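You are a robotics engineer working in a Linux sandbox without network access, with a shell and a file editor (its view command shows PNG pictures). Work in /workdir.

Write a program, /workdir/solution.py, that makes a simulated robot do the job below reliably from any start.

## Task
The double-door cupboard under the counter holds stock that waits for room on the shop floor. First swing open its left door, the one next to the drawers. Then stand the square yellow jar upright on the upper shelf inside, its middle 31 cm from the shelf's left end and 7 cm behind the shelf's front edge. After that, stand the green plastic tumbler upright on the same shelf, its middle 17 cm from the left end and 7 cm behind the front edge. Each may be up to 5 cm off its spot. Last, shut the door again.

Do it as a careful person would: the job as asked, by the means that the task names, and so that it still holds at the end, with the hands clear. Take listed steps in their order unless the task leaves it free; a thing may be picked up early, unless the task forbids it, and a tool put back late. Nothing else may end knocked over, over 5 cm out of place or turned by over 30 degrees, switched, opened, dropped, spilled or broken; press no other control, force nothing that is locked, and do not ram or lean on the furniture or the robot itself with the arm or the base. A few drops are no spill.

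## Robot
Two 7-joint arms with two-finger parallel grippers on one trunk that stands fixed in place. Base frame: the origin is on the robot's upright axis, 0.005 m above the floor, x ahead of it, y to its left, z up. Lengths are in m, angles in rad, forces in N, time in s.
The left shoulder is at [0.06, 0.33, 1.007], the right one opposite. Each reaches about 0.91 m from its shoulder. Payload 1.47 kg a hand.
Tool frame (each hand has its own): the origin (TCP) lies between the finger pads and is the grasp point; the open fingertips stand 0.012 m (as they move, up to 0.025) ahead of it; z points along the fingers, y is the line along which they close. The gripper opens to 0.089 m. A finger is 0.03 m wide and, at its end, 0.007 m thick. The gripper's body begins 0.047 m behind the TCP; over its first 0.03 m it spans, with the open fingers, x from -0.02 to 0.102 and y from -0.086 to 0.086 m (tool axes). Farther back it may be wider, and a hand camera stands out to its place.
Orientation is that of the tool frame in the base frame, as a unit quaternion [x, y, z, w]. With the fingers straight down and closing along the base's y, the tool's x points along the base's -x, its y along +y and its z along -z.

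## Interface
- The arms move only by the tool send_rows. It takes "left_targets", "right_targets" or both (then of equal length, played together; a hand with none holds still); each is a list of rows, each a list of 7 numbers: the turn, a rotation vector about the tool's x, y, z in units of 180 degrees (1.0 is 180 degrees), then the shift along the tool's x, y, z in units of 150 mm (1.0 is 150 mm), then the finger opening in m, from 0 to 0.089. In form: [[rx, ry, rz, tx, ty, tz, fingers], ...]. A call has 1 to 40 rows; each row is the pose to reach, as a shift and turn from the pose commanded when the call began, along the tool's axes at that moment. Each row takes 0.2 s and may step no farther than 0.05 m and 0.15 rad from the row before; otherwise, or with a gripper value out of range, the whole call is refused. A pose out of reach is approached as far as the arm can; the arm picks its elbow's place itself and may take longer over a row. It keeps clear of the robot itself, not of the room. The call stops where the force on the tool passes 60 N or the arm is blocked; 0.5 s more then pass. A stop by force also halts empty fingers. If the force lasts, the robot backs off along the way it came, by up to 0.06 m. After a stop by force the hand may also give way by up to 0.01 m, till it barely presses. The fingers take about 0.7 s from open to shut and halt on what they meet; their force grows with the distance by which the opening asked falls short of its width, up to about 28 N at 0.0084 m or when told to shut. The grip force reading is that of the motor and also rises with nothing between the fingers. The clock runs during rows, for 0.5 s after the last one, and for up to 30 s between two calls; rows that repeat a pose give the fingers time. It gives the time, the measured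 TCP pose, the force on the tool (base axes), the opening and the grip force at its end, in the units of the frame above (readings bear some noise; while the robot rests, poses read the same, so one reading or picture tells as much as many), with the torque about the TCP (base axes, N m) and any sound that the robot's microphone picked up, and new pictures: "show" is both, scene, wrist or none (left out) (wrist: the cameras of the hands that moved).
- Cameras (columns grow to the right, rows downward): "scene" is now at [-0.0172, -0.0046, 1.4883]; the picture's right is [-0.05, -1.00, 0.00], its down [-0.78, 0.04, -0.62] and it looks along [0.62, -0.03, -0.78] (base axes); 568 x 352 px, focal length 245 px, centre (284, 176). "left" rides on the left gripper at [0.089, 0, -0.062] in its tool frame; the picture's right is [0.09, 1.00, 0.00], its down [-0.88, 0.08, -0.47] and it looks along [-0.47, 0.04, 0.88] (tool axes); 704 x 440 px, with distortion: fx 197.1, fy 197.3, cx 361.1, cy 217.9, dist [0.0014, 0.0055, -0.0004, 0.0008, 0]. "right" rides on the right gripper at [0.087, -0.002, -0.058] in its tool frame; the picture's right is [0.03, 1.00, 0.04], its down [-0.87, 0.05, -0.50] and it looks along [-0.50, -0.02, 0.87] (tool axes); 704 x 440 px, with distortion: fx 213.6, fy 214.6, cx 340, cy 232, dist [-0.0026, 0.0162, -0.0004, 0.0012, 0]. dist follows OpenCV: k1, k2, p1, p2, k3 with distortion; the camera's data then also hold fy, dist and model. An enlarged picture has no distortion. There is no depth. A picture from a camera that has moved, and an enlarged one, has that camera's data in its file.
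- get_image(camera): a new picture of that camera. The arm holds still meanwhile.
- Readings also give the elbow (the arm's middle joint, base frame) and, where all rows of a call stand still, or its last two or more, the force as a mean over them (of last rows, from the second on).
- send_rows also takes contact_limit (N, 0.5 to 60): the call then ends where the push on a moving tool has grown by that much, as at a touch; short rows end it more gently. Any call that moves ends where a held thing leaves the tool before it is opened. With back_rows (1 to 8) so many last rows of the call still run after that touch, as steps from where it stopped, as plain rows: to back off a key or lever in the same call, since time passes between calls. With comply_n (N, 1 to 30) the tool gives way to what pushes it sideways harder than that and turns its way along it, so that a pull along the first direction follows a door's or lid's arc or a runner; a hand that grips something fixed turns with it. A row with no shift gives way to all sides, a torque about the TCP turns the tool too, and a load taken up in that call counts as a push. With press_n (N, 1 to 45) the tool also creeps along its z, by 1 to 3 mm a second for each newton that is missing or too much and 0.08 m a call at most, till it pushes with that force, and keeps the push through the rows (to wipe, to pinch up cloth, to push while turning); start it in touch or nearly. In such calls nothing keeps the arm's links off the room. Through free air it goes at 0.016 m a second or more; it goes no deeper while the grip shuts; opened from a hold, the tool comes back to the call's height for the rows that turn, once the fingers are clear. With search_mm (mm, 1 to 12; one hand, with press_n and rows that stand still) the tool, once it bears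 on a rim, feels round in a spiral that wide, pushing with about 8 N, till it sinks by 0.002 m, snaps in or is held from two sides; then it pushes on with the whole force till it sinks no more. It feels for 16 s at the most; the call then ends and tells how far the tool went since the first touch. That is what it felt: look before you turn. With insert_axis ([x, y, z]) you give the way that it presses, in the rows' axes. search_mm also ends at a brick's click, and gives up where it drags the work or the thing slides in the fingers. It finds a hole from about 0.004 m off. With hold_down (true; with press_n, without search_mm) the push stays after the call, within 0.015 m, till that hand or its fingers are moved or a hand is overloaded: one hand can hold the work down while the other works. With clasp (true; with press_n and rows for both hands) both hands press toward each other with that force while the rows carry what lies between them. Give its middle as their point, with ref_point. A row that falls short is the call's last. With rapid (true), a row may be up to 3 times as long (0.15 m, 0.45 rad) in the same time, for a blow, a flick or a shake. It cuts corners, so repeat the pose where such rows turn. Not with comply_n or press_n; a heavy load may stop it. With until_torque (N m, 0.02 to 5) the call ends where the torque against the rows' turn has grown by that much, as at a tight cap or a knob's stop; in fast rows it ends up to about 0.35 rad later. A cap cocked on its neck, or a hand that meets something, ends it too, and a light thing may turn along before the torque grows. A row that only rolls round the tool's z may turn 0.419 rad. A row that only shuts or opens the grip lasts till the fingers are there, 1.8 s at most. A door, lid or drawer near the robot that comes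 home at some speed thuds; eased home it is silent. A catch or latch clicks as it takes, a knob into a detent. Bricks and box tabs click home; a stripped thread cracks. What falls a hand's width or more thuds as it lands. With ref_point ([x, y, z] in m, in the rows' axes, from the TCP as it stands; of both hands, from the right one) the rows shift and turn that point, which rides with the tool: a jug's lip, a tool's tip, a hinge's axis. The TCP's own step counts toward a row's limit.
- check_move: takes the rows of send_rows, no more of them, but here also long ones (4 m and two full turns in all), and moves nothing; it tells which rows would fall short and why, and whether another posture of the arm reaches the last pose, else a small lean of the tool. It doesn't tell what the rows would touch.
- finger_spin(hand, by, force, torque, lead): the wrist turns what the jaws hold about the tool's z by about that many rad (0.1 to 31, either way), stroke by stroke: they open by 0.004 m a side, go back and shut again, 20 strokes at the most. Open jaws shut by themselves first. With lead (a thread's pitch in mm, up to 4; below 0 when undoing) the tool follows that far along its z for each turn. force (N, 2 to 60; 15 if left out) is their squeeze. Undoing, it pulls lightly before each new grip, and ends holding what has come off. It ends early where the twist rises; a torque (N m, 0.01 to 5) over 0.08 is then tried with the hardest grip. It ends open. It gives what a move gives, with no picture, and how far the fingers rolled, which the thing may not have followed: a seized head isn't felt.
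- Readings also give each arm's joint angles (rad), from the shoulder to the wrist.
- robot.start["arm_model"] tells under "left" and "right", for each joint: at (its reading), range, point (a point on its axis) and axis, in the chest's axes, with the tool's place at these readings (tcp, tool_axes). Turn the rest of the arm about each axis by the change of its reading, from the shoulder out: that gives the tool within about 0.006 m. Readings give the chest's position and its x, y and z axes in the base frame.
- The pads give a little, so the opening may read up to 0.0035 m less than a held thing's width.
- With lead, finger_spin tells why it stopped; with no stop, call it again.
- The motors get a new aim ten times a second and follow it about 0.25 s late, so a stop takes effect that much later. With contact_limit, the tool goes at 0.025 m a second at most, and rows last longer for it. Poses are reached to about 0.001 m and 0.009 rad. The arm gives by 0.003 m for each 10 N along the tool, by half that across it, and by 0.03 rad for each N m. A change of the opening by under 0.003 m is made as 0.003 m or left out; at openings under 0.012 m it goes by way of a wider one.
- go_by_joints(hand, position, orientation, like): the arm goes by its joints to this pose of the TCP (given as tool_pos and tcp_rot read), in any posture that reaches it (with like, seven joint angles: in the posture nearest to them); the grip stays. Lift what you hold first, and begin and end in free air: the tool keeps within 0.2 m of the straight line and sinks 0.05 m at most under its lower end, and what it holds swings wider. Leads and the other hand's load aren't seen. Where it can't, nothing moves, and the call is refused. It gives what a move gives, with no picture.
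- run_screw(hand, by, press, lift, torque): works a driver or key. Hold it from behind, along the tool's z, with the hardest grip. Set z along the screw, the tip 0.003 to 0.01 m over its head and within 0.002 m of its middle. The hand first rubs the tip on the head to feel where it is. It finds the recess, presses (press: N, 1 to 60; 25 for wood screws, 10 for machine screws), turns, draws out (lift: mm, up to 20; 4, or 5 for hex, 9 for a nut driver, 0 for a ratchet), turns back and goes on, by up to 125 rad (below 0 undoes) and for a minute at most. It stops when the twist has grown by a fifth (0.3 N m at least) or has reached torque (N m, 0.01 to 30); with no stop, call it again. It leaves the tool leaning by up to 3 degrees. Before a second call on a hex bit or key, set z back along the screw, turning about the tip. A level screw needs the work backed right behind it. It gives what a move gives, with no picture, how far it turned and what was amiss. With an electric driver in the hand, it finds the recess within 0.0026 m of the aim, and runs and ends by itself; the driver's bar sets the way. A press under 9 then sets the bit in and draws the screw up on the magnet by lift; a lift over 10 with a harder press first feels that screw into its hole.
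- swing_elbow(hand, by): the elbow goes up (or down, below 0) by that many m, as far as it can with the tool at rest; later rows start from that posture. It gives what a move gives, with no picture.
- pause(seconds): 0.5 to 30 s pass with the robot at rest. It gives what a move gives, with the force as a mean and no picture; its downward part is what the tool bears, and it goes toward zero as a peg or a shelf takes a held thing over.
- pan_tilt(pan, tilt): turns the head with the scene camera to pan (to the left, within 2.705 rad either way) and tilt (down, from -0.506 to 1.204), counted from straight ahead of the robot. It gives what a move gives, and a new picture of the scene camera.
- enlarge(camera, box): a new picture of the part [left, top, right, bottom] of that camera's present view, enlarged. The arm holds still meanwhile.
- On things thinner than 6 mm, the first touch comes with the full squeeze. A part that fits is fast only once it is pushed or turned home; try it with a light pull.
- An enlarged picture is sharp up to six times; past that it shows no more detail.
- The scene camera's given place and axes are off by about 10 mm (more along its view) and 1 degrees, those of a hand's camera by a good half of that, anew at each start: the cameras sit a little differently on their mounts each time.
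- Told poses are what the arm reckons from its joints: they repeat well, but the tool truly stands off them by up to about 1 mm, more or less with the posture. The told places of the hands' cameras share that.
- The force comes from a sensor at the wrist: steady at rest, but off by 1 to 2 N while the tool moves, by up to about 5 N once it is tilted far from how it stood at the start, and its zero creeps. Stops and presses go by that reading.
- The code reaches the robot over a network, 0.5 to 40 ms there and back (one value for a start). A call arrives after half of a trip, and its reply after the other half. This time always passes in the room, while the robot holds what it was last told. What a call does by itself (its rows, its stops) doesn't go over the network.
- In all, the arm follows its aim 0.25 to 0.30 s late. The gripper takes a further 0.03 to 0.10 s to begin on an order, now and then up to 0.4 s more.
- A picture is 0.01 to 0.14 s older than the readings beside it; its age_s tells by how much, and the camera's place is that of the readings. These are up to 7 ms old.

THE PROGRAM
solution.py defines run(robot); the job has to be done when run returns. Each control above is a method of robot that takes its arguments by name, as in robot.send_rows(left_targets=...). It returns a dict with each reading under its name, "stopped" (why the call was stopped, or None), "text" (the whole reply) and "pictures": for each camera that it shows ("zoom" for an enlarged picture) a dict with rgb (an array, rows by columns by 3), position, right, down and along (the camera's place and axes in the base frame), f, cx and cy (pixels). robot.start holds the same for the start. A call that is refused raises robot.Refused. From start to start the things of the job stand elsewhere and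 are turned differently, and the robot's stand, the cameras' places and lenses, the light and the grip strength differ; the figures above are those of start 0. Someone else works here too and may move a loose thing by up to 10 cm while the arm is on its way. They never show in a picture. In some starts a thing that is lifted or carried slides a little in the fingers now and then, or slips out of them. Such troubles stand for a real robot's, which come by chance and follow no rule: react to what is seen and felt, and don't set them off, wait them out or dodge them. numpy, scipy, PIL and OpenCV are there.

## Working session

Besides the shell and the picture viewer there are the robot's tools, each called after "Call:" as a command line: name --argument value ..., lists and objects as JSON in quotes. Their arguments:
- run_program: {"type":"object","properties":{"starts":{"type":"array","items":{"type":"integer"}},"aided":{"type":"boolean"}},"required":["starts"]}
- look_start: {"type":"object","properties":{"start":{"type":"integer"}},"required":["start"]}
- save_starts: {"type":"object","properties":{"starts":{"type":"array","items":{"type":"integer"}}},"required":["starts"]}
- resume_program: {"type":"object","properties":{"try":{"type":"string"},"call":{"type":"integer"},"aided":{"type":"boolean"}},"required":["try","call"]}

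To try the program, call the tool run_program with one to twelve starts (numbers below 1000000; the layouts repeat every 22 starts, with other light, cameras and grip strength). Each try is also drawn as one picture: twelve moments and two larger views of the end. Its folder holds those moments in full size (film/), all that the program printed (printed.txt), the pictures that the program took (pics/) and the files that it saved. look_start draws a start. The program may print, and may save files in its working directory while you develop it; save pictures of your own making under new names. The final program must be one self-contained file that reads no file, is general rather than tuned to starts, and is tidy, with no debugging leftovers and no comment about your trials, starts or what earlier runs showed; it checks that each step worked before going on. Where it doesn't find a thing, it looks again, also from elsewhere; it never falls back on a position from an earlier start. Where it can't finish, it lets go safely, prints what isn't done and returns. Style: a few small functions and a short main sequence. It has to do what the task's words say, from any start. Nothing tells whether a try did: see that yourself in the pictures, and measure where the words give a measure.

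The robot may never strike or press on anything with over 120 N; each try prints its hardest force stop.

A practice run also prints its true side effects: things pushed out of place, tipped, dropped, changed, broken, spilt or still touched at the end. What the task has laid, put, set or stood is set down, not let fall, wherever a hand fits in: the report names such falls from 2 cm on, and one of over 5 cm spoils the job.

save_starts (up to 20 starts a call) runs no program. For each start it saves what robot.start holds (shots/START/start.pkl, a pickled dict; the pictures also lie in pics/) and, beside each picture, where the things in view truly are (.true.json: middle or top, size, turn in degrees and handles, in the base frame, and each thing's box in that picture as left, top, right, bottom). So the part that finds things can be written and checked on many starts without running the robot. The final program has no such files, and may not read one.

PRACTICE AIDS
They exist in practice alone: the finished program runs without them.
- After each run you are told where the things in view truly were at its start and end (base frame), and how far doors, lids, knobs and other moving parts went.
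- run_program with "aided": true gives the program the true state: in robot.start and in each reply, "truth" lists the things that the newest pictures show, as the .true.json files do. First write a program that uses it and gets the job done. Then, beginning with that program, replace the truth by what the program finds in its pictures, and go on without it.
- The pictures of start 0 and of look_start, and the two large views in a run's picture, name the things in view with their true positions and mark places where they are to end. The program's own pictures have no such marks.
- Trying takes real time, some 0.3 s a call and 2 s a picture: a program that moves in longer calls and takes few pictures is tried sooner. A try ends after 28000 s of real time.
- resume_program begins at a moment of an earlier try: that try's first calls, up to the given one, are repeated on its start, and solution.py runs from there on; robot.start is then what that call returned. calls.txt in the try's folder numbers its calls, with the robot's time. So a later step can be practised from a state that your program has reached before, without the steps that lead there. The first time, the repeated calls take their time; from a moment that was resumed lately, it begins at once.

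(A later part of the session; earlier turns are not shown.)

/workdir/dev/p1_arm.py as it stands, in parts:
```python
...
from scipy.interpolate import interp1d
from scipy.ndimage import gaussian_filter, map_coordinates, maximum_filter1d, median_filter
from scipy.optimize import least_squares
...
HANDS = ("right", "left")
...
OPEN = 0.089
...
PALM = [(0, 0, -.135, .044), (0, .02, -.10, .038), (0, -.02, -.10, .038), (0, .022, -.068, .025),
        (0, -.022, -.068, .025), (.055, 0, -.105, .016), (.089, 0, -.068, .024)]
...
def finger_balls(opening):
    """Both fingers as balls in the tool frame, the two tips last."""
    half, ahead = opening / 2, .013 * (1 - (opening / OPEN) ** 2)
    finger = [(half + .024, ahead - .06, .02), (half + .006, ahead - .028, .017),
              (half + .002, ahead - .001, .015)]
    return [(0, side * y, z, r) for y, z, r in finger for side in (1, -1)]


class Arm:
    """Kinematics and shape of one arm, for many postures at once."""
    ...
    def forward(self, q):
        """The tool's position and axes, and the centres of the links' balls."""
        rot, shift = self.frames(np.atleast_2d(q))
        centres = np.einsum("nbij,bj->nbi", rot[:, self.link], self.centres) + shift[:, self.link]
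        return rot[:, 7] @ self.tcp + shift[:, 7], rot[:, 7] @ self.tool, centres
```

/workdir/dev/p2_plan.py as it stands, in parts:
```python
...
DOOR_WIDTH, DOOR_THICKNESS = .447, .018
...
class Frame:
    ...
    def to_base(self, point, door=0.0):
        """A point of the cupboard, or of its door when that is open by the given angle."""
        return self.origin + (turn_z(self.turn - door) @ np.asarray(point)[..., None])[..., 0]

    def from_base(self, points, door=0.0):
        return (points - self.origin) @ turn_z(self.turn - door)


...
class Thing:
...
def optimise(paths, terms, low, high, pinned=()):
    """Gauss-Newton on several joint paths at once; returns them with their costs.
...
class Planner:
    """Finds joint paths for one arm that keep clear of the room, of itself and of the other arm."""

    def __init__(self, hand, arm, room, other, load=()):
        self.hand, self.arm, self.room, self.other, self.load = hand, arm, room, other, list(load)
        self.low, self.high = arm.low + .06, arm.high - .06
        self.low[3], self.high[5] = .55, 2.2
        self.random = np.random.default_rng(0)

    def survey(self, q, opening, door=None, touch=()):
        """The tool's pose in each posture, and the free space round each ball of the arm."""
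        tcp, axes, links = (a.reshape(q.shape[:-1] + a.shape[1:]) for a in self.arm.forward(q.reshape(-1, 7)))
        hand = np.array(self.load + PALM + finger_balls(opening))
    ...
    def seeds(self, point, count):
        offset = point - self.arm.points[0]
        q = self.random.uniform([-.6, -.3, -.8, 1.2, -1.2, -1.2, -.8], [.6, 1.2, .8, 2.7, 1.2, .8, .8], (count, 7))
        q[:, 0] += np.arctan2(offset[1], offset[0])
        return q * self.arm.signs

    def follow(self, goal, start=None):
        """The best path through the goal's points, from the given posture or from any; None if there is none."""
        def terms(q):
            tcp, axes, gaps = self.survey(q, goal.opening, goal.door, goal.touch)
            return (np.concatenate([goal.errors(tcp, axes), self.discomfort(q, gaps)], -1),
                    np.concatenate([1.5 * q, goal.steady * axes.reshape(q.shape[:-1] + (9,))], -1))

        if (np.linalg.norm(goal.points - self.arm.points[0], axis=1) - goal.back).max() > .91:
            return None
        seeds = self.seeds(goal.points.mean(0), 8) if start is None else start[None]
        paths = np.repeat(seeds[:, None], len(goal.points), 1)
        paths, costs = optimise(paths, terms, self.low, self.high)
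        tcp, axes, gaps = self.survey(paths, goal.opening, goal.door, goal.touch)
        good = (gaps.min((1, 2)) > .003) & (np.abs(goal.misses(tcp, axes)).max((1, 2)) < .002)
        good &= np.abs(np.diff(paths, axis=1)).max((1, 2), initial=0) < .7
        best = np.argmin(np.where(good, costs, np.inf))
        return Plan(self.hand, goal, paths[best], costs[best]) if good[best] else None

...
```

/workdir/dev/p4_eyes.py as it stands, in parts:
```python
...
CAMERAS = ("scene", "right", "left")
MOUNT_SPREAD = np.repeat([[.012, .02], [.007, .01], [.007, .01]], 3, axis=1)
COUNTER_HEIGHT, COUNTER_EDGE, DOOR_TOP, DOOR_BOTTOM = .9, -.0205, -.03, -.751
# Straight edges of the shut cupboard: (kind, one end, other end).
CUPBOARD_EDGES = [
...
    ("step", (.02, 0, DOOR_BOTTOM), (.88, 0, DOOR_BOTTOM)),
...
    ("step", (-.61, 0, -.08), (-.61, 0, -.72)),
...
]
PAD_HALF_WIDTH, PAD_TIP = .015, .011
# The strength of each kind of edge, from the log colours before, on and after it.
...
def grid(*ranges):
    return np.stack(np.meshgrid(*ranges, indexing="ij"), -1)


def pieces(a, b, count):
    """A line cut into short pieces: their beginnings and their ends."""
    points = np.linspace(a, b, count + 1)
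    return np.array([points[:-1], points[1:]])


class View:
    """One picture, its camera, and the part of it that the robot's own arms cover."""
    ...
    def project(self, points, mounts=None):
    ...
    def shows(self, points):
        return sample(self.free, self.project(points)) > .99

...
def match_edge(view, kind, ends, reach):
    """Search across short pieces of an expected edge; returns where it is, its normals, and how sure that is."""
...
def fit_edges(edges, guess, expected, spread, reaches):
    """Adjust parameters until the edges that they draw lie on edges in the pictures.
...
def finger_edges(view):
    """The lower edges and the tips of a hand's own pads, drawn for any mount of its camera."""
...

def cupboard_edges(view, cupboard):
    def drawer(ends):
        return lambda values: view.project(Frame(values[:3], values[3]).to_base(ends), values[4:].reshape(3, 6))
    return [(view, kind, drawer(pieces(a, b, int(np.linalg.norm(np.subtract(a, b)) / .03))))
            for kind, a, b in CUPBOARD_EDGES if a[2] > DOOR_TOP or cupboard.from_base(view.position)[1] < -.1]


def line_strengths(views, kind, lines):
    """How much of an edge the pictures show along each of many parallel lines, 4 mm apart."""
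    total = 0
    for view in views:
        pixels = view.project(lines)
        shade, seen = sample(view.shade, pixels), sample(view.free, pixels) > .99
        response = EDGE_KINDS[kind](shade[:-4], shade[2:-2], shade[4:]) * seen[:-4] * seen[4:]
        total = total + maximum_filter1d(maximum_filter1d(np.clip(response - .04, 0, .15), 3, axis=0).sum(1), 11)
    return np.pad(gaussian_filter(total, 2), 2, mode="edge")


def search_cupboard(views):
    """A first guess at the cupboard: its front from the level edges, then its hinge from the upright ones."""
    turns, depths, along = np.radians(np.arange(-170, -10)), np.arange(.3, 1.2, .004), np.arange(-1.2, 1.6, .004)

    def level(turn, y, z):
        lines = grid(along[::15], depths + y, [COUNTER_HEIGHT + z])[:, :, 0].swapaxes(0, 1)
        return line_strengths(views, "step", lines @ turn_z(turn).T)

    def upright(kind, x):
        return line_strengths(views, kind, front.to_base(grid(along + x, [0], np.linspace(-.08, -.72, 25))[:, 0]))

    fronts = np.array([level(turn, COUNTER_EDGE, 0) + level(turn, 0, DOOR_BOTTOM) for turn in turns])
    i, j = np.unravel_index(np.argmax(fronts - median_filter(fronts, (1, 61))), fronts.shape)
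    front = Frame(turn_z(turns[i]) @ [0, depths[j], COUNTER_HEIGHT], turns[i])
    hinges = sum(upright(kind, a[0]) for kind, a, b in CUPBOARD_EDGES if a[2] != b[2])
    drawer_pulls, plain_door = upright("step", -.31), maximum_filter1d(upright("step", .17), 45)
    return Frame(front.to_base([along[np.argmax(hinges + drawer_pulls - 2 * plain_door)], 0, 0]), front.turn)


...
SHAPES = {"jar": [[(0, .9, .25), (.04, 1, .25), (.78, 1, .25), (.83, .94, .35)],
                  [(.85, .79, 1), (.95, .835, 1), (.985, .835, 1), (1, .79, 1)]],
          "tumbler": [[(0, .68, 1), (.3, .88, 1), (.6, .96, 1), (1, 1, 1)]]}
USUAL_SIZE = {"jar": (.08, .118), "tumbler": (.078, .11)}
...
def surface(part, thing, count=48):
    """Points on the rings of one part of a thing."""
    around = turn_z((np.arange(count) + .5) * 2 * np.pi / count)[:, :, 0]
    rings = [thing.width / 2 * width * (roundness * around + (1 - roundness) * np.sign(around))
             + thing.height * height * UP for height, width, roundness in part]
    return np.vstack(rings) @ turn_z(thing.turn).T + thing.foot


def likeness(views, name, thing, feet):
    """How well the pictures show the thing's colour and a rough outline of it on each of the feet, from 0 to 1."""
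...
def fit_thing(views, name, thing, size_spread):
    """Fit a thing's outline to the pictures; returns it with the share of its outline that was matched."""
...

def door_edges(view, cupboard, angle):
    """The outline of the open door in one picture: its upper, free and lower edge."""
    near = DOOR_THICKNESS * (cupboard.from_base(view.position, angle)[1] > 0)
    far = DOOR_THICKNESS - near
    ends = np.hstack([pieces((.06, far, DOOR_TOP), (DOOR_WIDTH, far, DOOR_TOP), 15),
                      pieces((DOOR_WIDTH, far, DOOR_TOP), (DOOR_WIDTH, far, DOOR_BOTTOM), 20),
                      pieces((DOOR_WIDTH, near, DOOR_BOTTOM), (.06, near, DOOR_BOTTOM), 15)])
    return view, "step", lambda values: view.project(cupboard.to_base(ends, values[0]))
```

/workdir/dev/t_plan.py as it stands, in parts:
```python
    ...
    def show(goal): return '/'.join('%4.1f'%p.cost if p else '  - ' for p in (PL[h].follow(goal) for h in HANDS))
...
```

View /workdir/dev/m.png

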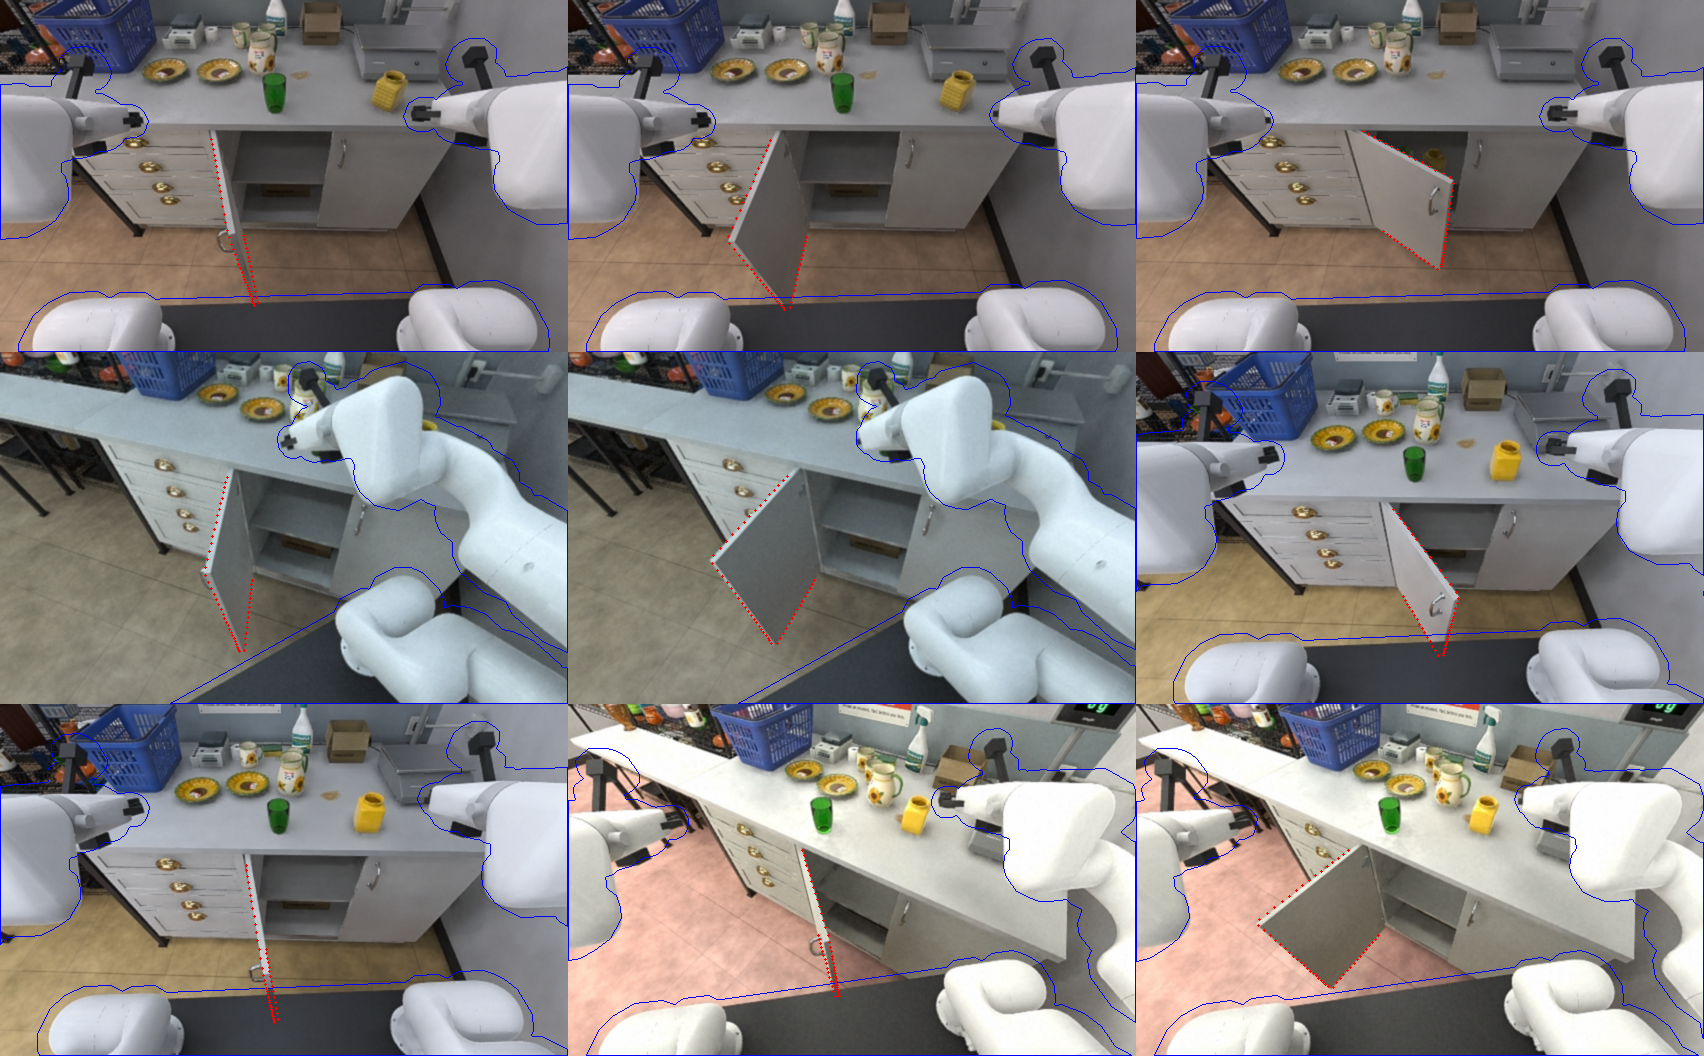

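```bash
cd /workdir/runs && for r in 009_start0 009_start2 009_start3 009_start5; do grep -B3 -A1 "stow/shift" $r/log.txt | grep -v get_image | sed 's/q \[[^]]*\]//' | cut -c1-170; done; cat ../dev/t_plan.py; cat ../dev/ex3.py
```

```text
61 79.0 stow/trace/glide r [0.6997, -0.2021, 0.6639]  F [-2.0, -2.9, -1.8] o 0.0683 27.1    door 76.2 s [0.704, -0.202, 0.602] t0 p [0.695, 0.005, 0.948] t0
63 83.0 stow/shift/glide r [0.6998, -0.2018, 0.6367]  F [-2.0, -3.0, -0.8] o 0.0683 27.8  stopped in row 17 (right hand): the force on the tool changed by as much as {'st
64 84.2 stow/set_fingers r [0.6999, -0.2019, 0.6367]  F [-1.7, -2.9, 1.3] o 0.0889 0.1    door 76.2 s [0.704, -0.202, 0.574] t0 p [0.695, 0.005, 0.948] t0
--
89 111.3 stow/trace/glide r [0.7093, -0.0623, 0.6265]  F [-1.6, -3.1, 0.4] o 0.0731 28.4    door 76.2 s [0.704, -0.202, 0.574] t0 p [0.714, -0.062, 0.598] t0
91 115.5 stow/shift/glide r [0.7099, -0.0624, 0.5965]  F [-1.7, -2.8, 1.5] o 0.0731 28.1  stopped in row 18 (right hand): the force on the tool changed by as much as {'st
92 116.7 stow/set_fingers r [0.7098, -0.0624, 0.5964]  F [-1.7, -3.0, 1.1] o 0.0889 0.0    door 76.2 s [0.704, -0.202, 0.574] t0 p [0.714, -0.062, 0.568] t0
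56 66.0 stow/trace/glide r [0.6248, -0.2442, 0.6812]  F [-0.4, -0.3, -1.8] o 0.068 27.7    door 90.1 s [0.627, -0.245, 0.617] t1 p [0.683, -0.139, 0.965] t0
58 70.0 stow/shift/glide r [0.6249, -0.2438, 0.6524]  F [-0.1, -0.4, 0.3] o 0.068 27.4  stopped in row 17 (right hand): the force on the tool changed by as much as {'stop
59 71.1 stow/set_fingers r [0.6248, -0.2438, 0.6524]  F [-0.3, -0.4, 0.3] o 0.0884 0.2    door 90.1 s [0.627, -0.245, 0.588] t0 p [0.683, -0.139, 0.965] t0
--
86 105.5 stow/trace/glide r [0.7233, -0.1425, 0.6499]  F [-0.3, -0.6, -0.3] o 0.0721 25.5    door 90.1 s [0.627, -0.245, 0.588] t0 p [0.726, -0.144, 0.604] t1
88 108.6 stow/shift/glide r [0.7238, -0.1419, 0.6307]  F [-0.2, -0.6, 0.2] o 0.0721 26.1  stopped in row 12 (right hand): the force on the tool changed by as much as {'st
89 109.8 stow/set_fingers r [0.7238, -0.1418, 0.6307]  F [0.0, -0.6, -0.2] o 0.0887 0.0    door 90.1 s [0.627, -0.245, 0.588] t0 p [0.727, -0.142, 0.585] t0
56 67.6 stow/trace/glide r [0.6631, -0.4027, 0.6723]  F [-0.3, -0.5, -3.3] o 0.0629 27.0    door 90.3 s [0.667, -0.406, 0.607] t1 p [0.735, -0.416, 0.953] t0
58 71.3 stow/shift/glide r [0.6632, -0.4026, 0.6472]  F [-0.1, -0.8, -0.6] o 0.0629 27.3  stopped in row 16 (right hand): the force on the tool changed by as much as {'st
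59 72.7 stow/set_fingers r [0.6632, -0.4026, 0.6473]  F [-0.3, -0.6, 0.0] o 0.0887 0.1    door 90.3 s [0.667, -0.406, 0.581] t0 p [0.735, -0.416, 0.953] t0
--
83 100.2 stow/trace/glide r [0.7567, -0.2963, 0.632]  F [0.1, 0.0, -0.3] o 0.0755 22.7    door 90.3 s [0.667, -0.406, 0.581] t0 p [0.759, -0.298, 0.611] t4
85 105.1 stow/shift/glide r [0.7569, -0.2967, 0.5966]  F [0.0, -0.7, 0.5] o 0.0755 22.9  stopped in row 21 (right hand): the force on the tool changed by as much as {'sto
86 106.2 stow/set_fingers r [0.7569, -0.2967, 0.5966]  F [0.0, -0.5, 0.1] o 0.0887 0.1    door 90.3 s [0.667, -0.406, 0.581] t0 p [0.76, -0.299, 0.573] t0
56 66.9 stow/trace/glide r [0.641, -0.3651, 0.6687]  F [0.1, 0.1, -1.6] o 0.0581 26.8    door 90.2 s [0.644, -0.367, 0.603] t1 p [0.797, -0.138, 0.952] t0
58 70.5 stow/shift/glide r [0.6406, -0.3658, 0.6441]  F [0.2, -0.1, 0.9] o 0.0581 26.2  stopped in row 15 (right hand): the force on the tool changed by as much as {'stop
59 71.7 stow/set_fingers r [0.6406, -0.3658, 0.6442]  F [0.2, 0.1, 1.1] o 0.0889 0.1    door 90.2 s [0.644, -0.369, 0.578] t0 p [0.797, -0.138, 0.952] t0
--
82 100.3 stow/trace/glide r [0.7378, -0.2645, 0.632]  F [-0.1, 0.4, 0.8] o 0.0757 28.3    door 90.2 s [0.644, -0.369, 0.578] t0 p [0.74, -0.267, 0.602] t0
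84 104.5 stow/shift/glide r [0.7376, -0.2647, 0.6027]  F [-0.2, 0.0, 1.5] o 0.0757 28.0  stopped in row 18 (right hand): the force on the tool changed by as much as {'sto
85 105.6 stow/set_fingers r [0.7376, -0.2647, 0.6027]  F [-0.1, 0.3, 1.0] o 0.0889 0.0    door 90.2 s [0.644, -0.369, 0.578] t0 p [0.74, -0.266, 0.572] t0
import sys,time,os
os.environ['OMP_NUM_THREADS']=os.environ['OPENBLAS_NUM_THREADS']='1'
exec(open('p1_arm.py').read()+open('p2_plan.py').read())
from vis import truth,cupframe,pickle
np.set_printoptions(precision=2,suppress=True,linewidth=200)
REST=np.array([0,-1.1,0,2.75,0,.55,0])
for s in map(int,sys.argv[1:]):
    t0=time.time()
    st=pickle.load(open(f'../shots/{s}/start.pkl','rb')); arms={h:Arm(st,h) for h in HANDS}
    T=truth(s);o,yaw=cupframe(T); room=Room(); C=room.cupboard=Frame(o,yaw-np.pi/2)
    for n,k in (('jar','square jar'),('tumbler','plastic tumbler')):
        t=T[k]; room.things[n]=Thing(np.r_[t['centre'][:2],o[2]],t['size'][0],t['size'][2],np.radians(t['yaw']))
    PL={}
    for h,g in (HANDS,HANDS[::-1]):
        p,R,c=(v[0] for v in arms[g].forward(REST)); hb=np.array(PALM+finger_balls(OPEN))
        PL[h]=Planner(h,arms[h],room,(np.vstack([c,p+hb[:,:3]@R.T]),np.r_[arms[g].radii,hb[:,3]]))
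    A=np.radians(np.arange(0,91)); g=box_gap(C.to_base([DOOR_WIDTH,0,-.18],A),*TRUNK['plate']); amax=A[np.minimum.accumulate(g)>.008][-1]
    def show(goal): return '/'.join('%4.1f'%p.cost if p else '  - ' for p in (PL[h].follow(goal) for h in HANDS))
    out='%2d max %d'%(s,np.degrees(amax))
    for a1 in (amax,.9,.5):
        a=np.r_[0,np.linspace(0,a1,7),a1]
        out+=' pull '+show(Goal(C.to_base(HANDLE,a),yaw-a,.5,back=[.07]+[.005]*7+[.05],firm=(.5,10,.7),steady=2,opening=.04,door=a,touch='handle'))
    a=np.linspace(.45,amax,6); out+=' in '+show(Goal(C.to_base([.40,.033,-.08],a),yaw-a+1.9,.9,back=[-.012],firm=(.3,.3,.2),steady=1,opening=0,door=a,touch='door'))
    for a0,a1 in((amax,0),(amax,.7),(.75,0)):
        a=np.linspace(a0,a1,7); out+=' out '+show(Goal(C.to_base([.31,-.015,-.10],a),yaw-a,.6,back=[-.012],firm=(.3,.3,.2),steady=1,opening=0,door=a,touch='door'))
    room.door=amax
    for n,dz in (('jar',0),('tumbler',-.025)):
        t=room.things[n]; g=t.top+dz*UP
        out+=' | '+n[0]+' '+show(Goal(np.array([g,g,g,g+.05*UP]),yaw,.5,back=[.12,.06,0,0],touch=n))
        g=C.to_base(SPOTS[n])+(t.height+dz)*UP
        out+=' > '+show(Goal(np.array([g+.04*UP,g,g]),yaw,.5,back=[0,0,.08],touch=n))
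        t.foot=C.to_base(SPOTS[n])
    print(out,'%.0fs'%(time.time()-t0),flush=True)

def run(robot):
    room = Room(); body = Body(robot, room); eyes = Eyes(body)
    for hand in HANDS: body.travel(hand, REST)
    eyes.find_cupboard(["scene", *HANDS])
    for name in SPOTS: eyes.find_thing(name, ["scene"])
    done = set()
    for k in range(4):
        jar = room.things['jar']; g = jar.top - .034*UP
        heading = jar.turn + k*np.pi/2
        if np.cos(heading-facing(room)) < -.1 or k % 2 in done: continue
        plan = cheapest(body.planner(h).follow(Goal(g+np.outer([0.03, 0.04, 0], UP), heading, .5, [.12, .007, .007], firm=(30, 30, 30), touch=('jar',))) for h in HANDS)
        if not plan: continue
        done.add(k % 2); hand = plan.hand
        body.travel(hand, plan.path[0])
        if np.linalg.norm(eyes.find_thing('jar', [hand]).foot-jar.foot) > .002: print('moved'); body.travel(hand, REST); continue
        body.trace(hand, plan.path[1:2]); eyes.snap(hand)
        st = body.shift(hand, -.04*UP, step=.004, contact_limit=4); eyes.snap(hand)
        f = body.force(hand)
        body.set_fingers(hand, 0.0); eyes.snap(hand)
        print(k, 'size', jar.width, 'opening', body.opening(hand), 'depth', round(jar.top[2]-body.pose(hand)[0][2], 4), bool(st), f)
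        body.set_fingers(hand, OPEN)
        j2 = eyes.find_thing('jar', [hand]); print('  moved', j2.foot-jar.foot, np.degrees(j2.turn-jar.turn))
        body.trace(hand, plan.path[1::-1]); body.travel(hand, REST)
    for pan in (1.3, 2.6, -2.6): robot.pan_tilt(pan=pan, tilt=.5)
```

```bash
cd /workdir/dev && python3 - <<'E'
s=open('p4_eyes.py').read()
i=s.index('def door_edges')
s=s[:i]+'''def fit_cupboard(views, cupboard):
    """Fit the cupboard and the cameras' mounts together; returns both, or None if its main edges don't show."""
    fingers = [finger_edges(view) for view in views if view.camera in HANDS and view.opening > OPEN - .003]
    chosen = [(name, view) for name, (_, a, _) in CUPBOARD_EDGES.items() for view in views
              if a[2] > DOOR_TOP or cupboard.from_base(view.position)[1] < -.1]
    edges = [cupboard_edge(view, name) for name, view in chosen] + fingers
    guess = np.r_[cupboard.origin, cupboard.turn, views[0].mounts.ravel()]
    expected = np.r_[cupboard.origin[:2], COUNTER_HEIGHT, cupboard.turn, np.zeros(18)]
    spread = np.r_[.1, .1, .01, .1, MOUNT_SPREAD.ravel()]
    values, matched = fit_edges(lambda _: edges, guess, expected, spread, (12, 8, 5, 3))
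    for needed in ("counter front", "hinge crack", "middle crack"):
        if sum(count for (name, _), count in zip(chosen, matched) if name == needed) < 12:
            return None
    return Frame(values[:3], values[3]), values[4:].reshape(3, 6)


def edge_support(view, kind, ends):
    """How many of an edge's pieces lie on an edge in the picture, and how many are in view."""
    pixels = view.project(ends)
    found, _, sure = match_edge(view, kind, pixels, 2)
    return sure @ np.exp(-.4 * ((found - pixels.mean(0)) ** 2).sum(1)), view.shows(ends.mean(0)).sum()


def door_angle(view, cupboard, expected):
    """How far the door is open in a picture, or None if that doesn't show."""
    def support(angle):
        near = DOOR_THICKNESS * (cupboard.from_base(view.position, angle)[1] > 0)
        far = DOOR_THICKNESS - near
        ends = np.hstack([pieces((.06, near, DOOR_TOP), (DOOR_WIDTH, near, DOOR_TOP), 8),
                          pieces((.06, far, DOOR_TOP), (DOOR_WIDTH, far, DOOR_TOP), 8),
                          pieces((DOOR_WIDTH, far, DOOR_TOP), (DOOR_WIDTH, far, DOOR_BOTTOM), 20),
                          pieces((DOOR_WIDTH, near, DOOR_BOTTOM), (.06, near, DOOR_BOTTOM), 16)])
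        return edge_support(view, "step", cupboard.to_base(ends, angle))[0]

    matched, shown = edge_support(view, "crack", cupboard.to_base(pieces(*CUPBOARD_EDGES["middle crack"][1:], 20)))
    if matched > .5 * max(shown, 10):
        return 0.0
    angles = np.radians(np.arange(11, 115, .5))
    scores = np.array([support(angle) for angle in angles]) + 6 * (np.abs(angles - expected) < .06)
    return angles[scores.argmax()] if scores.max() > 22 else None


class Eyes:
    """Looks for things, and enters what it finds in the room."""

    def __init__(self, body):
        self.body, self.room = body, body.room
        self.mounts = np.zeros((3, 6))
        self.cupboard_views, self.sizes = [], {}

    def look(self, *cameras):
        return [View(camera, self.body.call("get_image", camera=camera)["pictures"][camera], self.body, self.mounts)
                for camera in cameras]

    def look_around(self, what, find, *cameras):
        """Call find on new pictures, with the arms and the head turned elsewhere each time, until it succeeds."""
        pan, tilt = self.body.reading["head pan, tilt"]
        found = find(self.look(*cameras))
        for swing, nod in [(-.5, -.1), (.5, -.1), (-.9, .1), (.9, .1)]:
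            if not found:
                self.body.turn_aside(swing, pan + swing / 3, tilt + nod)
                found = find(self.look(*cameras))
                self.body.turn_aside(0, pan, tilt)
        if not found:
            raise Trouble(f"the {what} is not to be seen")

    def find_cupboard(self):
        def find(views):
            fingers = [finger_edges(view) for view in views if view.camera in HANDS]
            self.mounts.flat = fit_edges(lambda _: fingers, np.zeros(18), 0, MOUNT_SPREAD.ravel(), (40, 20, 8, 3))[0]
            return self.refine_cupboard(views, search_cupboard(self.cupboard_views + views))
        self.look_around("cupboard", find, *CAMERAS)

    def refine_cupboard(self, views, guess):
        self.cupboard_views += views
        fit = fit_cupboard(self.cupboard_views, guess)
        if fit:
            self.room.cupboard, self.mounts[:] = fit
        return bool(fit)

    def find_door(self):
        def find(views):
            angle = door_angle(views[0], self.room.cupboard, self.room.door)
            if angle is not None and (angle == 0 or abs(angle - self.room.door) > .06):
                self.room.door = angle
            return angle is not None
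        self.look_around("door", find, "scene")
        return self.room.door

    def find_thing(self, name):
        self.look_around(name, lambda views: self.locate(views, name), *CAMERAS)

    def locate(self, views, name):
        """The thing as it stands on the counter or the shelf in these pictures, or None."""
        model, candidates = Thing(None, *self.sizes.get(name, USUAL_SIZE[name])), []
        for low, high in SURFACES:
            feet = self.room.cupboard.to_base(grid(*map(np.arange, low, np.add(high, .001), [.008] * 3))[:, :, 0])
            scores = likeness(views, name, model, feet)
            peaks = (scores == maximum_filter(scores, 9)) & (scores > .3)
            candidates += zip(scores[peaks], feet[peaks])
        best, needed = None, .55
        for _, foot in sorted(candidates, key=lambda candidate: -candidate[0])[:4]:
            guess = replace(model, foot=foot)
            showing = [view for view in views if view.shows(surface(SHAPES[name][0], guess)).mean() > .2]
            if showing and needed < .75:
                thing, matched = fit_thing(showing, name, guess, .002 if name in self.sizes else .006)
                if matched > needed:
                    best, needed = thing, matched
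        if best:
            self.room.things[name], self.sizes[name] = best, (best.width, best.height)
        return best
'''
i=s.index('CUPBOARD_EDGES = ['); j=s.index('PAD_HALF_WIDTH, PAD_TIP')
s=s[:i]+'''CUPBOARD_EDGES = {
    "counter front": ("step", (-.55, COUNTER_EDGE, -.002), (.88, COUNTER_EDGE, -.002)),
    "counter end": ("step", (.91, 0, 0), (.91, .2, 0)),
    "lower edge": ("step", (.02, 0, DOOR_BOTTOM), (.88, 0, DOOR_BOTTOM)),
    "left edge": ("step", (-.61, 0, -.08), (-.61, 0, -.72)),
    "right edge": ("step", (.8975, 0, -.08), (.8975, 0, -.72)),
    "hinge crack": ("crack", (-.004, 0, -.08), (-.004, 0, -.72)),
    "middle crack": ("crack", (.448, 0, -.08), (.448, 0, -.72)),
}
# Where things may stand: the counter top and the front of the shelf.
SURFACES = [((-.3, 0, 0), (.9, .5, 0)), ((.05, .04, -.38), (.45, .25, -.38))]
'''+s[j:]
i=s.index('def cupboard_edges'); j=s.index('def line_strengths')
s=s[:i]+'''def cupboard_edge(view, name):
    """One edge of the cupboard, drawn for any place and turn of it and any mounts of the cameras."""
    kind, a, b = CUPBOARD_EDGES[name]
    ends = pieces(a, b, int(np.linalg.norm(np.subtract(a, b)) / .03))
    return view, kind, lambda values: view.project(Frame(values[:3], values[3]).to_base(ends), values[4:].reshape(3, 6))


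'''+s[j:]
s=s.replace("for kind, a, b in CUPBOARD_EDGES if a[2] != b[2]","for kind, a, b in CUPBOARD_EDGES.values() if a[2] != b[2]")
open('p4_eyes.py','w').write(s)
s=open('p1_arm.py').read()
s=s.replace("maximum_filter1d,","maximum_filter, maximum_filter1d,")
open('p1_arm.py','w').write(s)

s=open('p2_plan.py').read()
s=s.replace('''    def __init__(self, hand, arm, room, other, load=()):
        self.hand, self.arm, self.room, self.other, self.load = hand, arm, room, other, list(load)
''','''    random = np.random.default_rng(0)

    def __init__(self, hand, arm, room, other, load):
        self.hand, self.arm, self.room, self.other, self.load = hand, arm, room, other, load
''').replace("        self.random = np.random.default_rng(0)\n","")
s=s.replace('''        seeds = self.seeds(goal.points.mean(0), 8) if start is None else start[None]
        paths = np.repeat(seeds[:, None], len(goal.points), 1)
        paths, costs = optimise(paths, terms, self.low, self.high)''','''        seeds = self.seeds(goal.points.mean(0), 8)[:, None] if like is None else like
        paths, costs = optimise(seeds + np.zeros((1, len(goal.points), 7)), terms, self.low, self.high)''')
s=s.replace('''def follow(self, goal, start=None):
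        """The best path through the goal's points, from the given posture or from any; None if there is none."""''','''def follow(self, goal, like=None):
        """The best path through the goal's points, in postures like the given ones or in any; else None."""''')
open('p2_plan.py','w').write(s)
E
cat > p3_body.py <<'E'


# ---------------------------------------------------------------- moving

REST = np.array([0, -1.1, 0, 2.75, 0, .4, 0])


class Trouble(Exception):
    """A step did not work."""


@dataclass
class Load:
    """A thing in a hand: the jaws' opening on it, and its shape as balls in the tool frame."""
    name: str
    thing: Thing
    opening: float
    balls: list


class Body:
    """The robot: its latest readings, what its hands hold, and its moves."""

    def __init__(self, robot, room):
        self.robot, self.room, self.reading = robot, room, dict(robot.start)
        self.arms = {hand: Arm(robot.start, hand) for hand in HANDS}
        self.grip, self.loads = dict.fromkeys(HANDS, OPEN), {}

    def call(self, control, **arguments):
        try:
            reply = getattr(self.robot, control)(**arguments)
        except self.robot.Refused as refusal:
            raise Trouble(f"{control} was refused: {refusal}") from refusal
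        self.reading.update(reply)
        return reply

    def pose(self, hand):
        axes = Rotation.from_quat(self.reading[hand + "_tcp_rot"]).as_matrix()
        return np.array(self.reading[hand + "_tool_pos"]), axes

    def joints(self, hand):
        return np.array(self.reading[hand + "_joint angles"])

    def opening(self, hand):
        return self.reading[hand + "_opening"]

    def holds(self, hand):
        return hand in self.loads and self.opening(hand) > .6 * self.loads[hand].opening

    def balls(self, hand):
        tcp, axes, links = (a[0] for a in self.arms[hand].forward(self.joints(hand)))
        gripper = np.array(PALM + finger_balls(self.opening(hand)))
        return np.vstack([links, tcp + gripper[:, :3] @ axes.T]), np.r_[self.arms[hand].radii, gripper[:, 3]]

    def planner(self, hand, laden=True):
        load = self.loads[hand].balls if laden and self.holds(hand) else []
        return Planner(hand, self.arms[hand], self.room, self.balls(HANDS[1 - HANDS.index(hand)]), load)

    def go(self, hand, q):
        tcp, axes, _ = self.arms[hand].forward(q)
        stopped = self.call("go_by_joints", hand=hand, position=tcp[0].tolist(), like=q.tolist(),
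                            orientation=Rotation.from_matrix(axes[0]).as_quat().tolist())["stopped"]
        if stopped:
            raise Trouble(stopped)

    def travel(self, hand, q):
        """Go through free air to a posture."""
        if np.abs(self.joints(hand) - q).max() < .02:
            return
        route = self.planner(hand).route(self.joints(hand), q, self.opening(hand))
        if route is None:
            raise Trouble(f"there is no clear way for the {hand} arm")
        for corner in route:
            self.go(hand, corner)

    def turn_aside(self, swing, pan, tilt):
        """Swing the resting arms to the left as far as there is room, and turn the head."""
        for hand in HANDS:
            sweep = np.linspace(self.joints(hand), REST + swing * self.arms[hand].signs * np.eye(7)[0], 12)
            clear = np.minimum.accumulate(self.planner(hand).survey(sweep, OPEN)[2].min(1)) > .01
            if clear.any():
                self.travel(hand, sweep[clear][-1])
        self.call("pan_tilt", pan=pan, tilt=min(tilt, 1.2))

    def glide(self, hand, position, axes, step=.02, **options):
        """Move in a straight line to a pose; returns why it stopped early, or None."""
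        tcp, tool = self.pose(hand)
        turn, shift = Rotation.from_matrix(tool.T @ axes).as_rotvec(), (position - tcp) @ tool
        count = min(1 + int(max(np.linalg.norm(shift) / step, np.linalg.norm(turn) / .1)), 40)
        rows = [np.r_[share * turn / np.pi, share * shift / .15, self.grip[hand]].tolist()
                for share in np.arange(1, count + 1) / count]
        return self.call("send_rows", **{hand + "_targets": rows}, **options)["stopped"]

    def shift(self, hand, offset, step=.02, **options):
        tcp, axes = self.pose(hand)
        return self.glide(hand, tcp + offset, axes, step, **options)

    def trace(self, hand, path, step=.02, **options):
        """Glide along planned postures, and bring the elbow back to the plan where it strays."""
        for q, tcp, axes in zip(path, *self.arms[hand].forward(path)[:2]):
            stopped = self.glide(hand, tcp, axes, step, **options)
            if stopped:
                raise Trouble(stopped)
            if np.abs(self.joints(hand) - q).max() > .15:
                self.go(hand, q)

    def set_fingers(self, hand, opening):
        self.grip[hand] = opening
        self.call("send_rows", **{hand + "_targets": [[0, 0, 0, 0, 0, 0, opening]] * 2})


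def cheapest(plans):
    return min(filter(None, plans), key=lambda plan: plan.cost, default=None)
E
python3 - <<'E'
import pickle
s=pickle.load(open('/workdir/shots/0/start.pkl','rb')); print([k for k in s]); 
for h in ('left','right'): print(s['arm_model'][h]['axis'][0])
import glob
print(sorted({tuple(round(x,1) for x in pickle.load(open(f,'rb'))['head pan, tilt']) for f in glob.glob('/workdir/shots/*/start.pkl')}))
E
```

```text
['stopped', 'text', 't', 'left_tool_pos', 'left_tcp_rot', 'left_contact_force', 'left_ft_torque', 'left_opening', 'left_finger_force', 'left_joint angles', 'left_elbow', 'right_tool_pos', 'right_tcp_rot', 'right_contact_force', 'right_ft_torque', 'right_opening', 'right_finger_force', 'right_joint angles', 'right_elbow', 'chest position', 'chest axes', 'head pan, tilt', 'pictures', 'arm_model']
[0.0, 0.0, -1.0]
[0.0, 0.0, 1.0]
[(-0.7, 0.9), (-0.6, 0.9), (-0.5, 0.8), (-0.5, 0.9), (-0.4, 0.7), (-0.4, 1.0), (-0.3, 0.8), (-0.3, 0.9), (-0.2, 0.8), (-0.2, 0.9), (-0.2, 1.0), (-0.1, 0.8), (-0.1, 0.9), (-0.1, 1.0), (0.0, 0.8), (-0.0, 0.9), (0.1, 0.8), (0.1, 0.9), (0.1, 1.0), (0.2, 0.7), (0.2, 0.9), (0.2, 1.0), (0.3, 0.7), (0.3, 0.8), (0.4, 0.8)]
```

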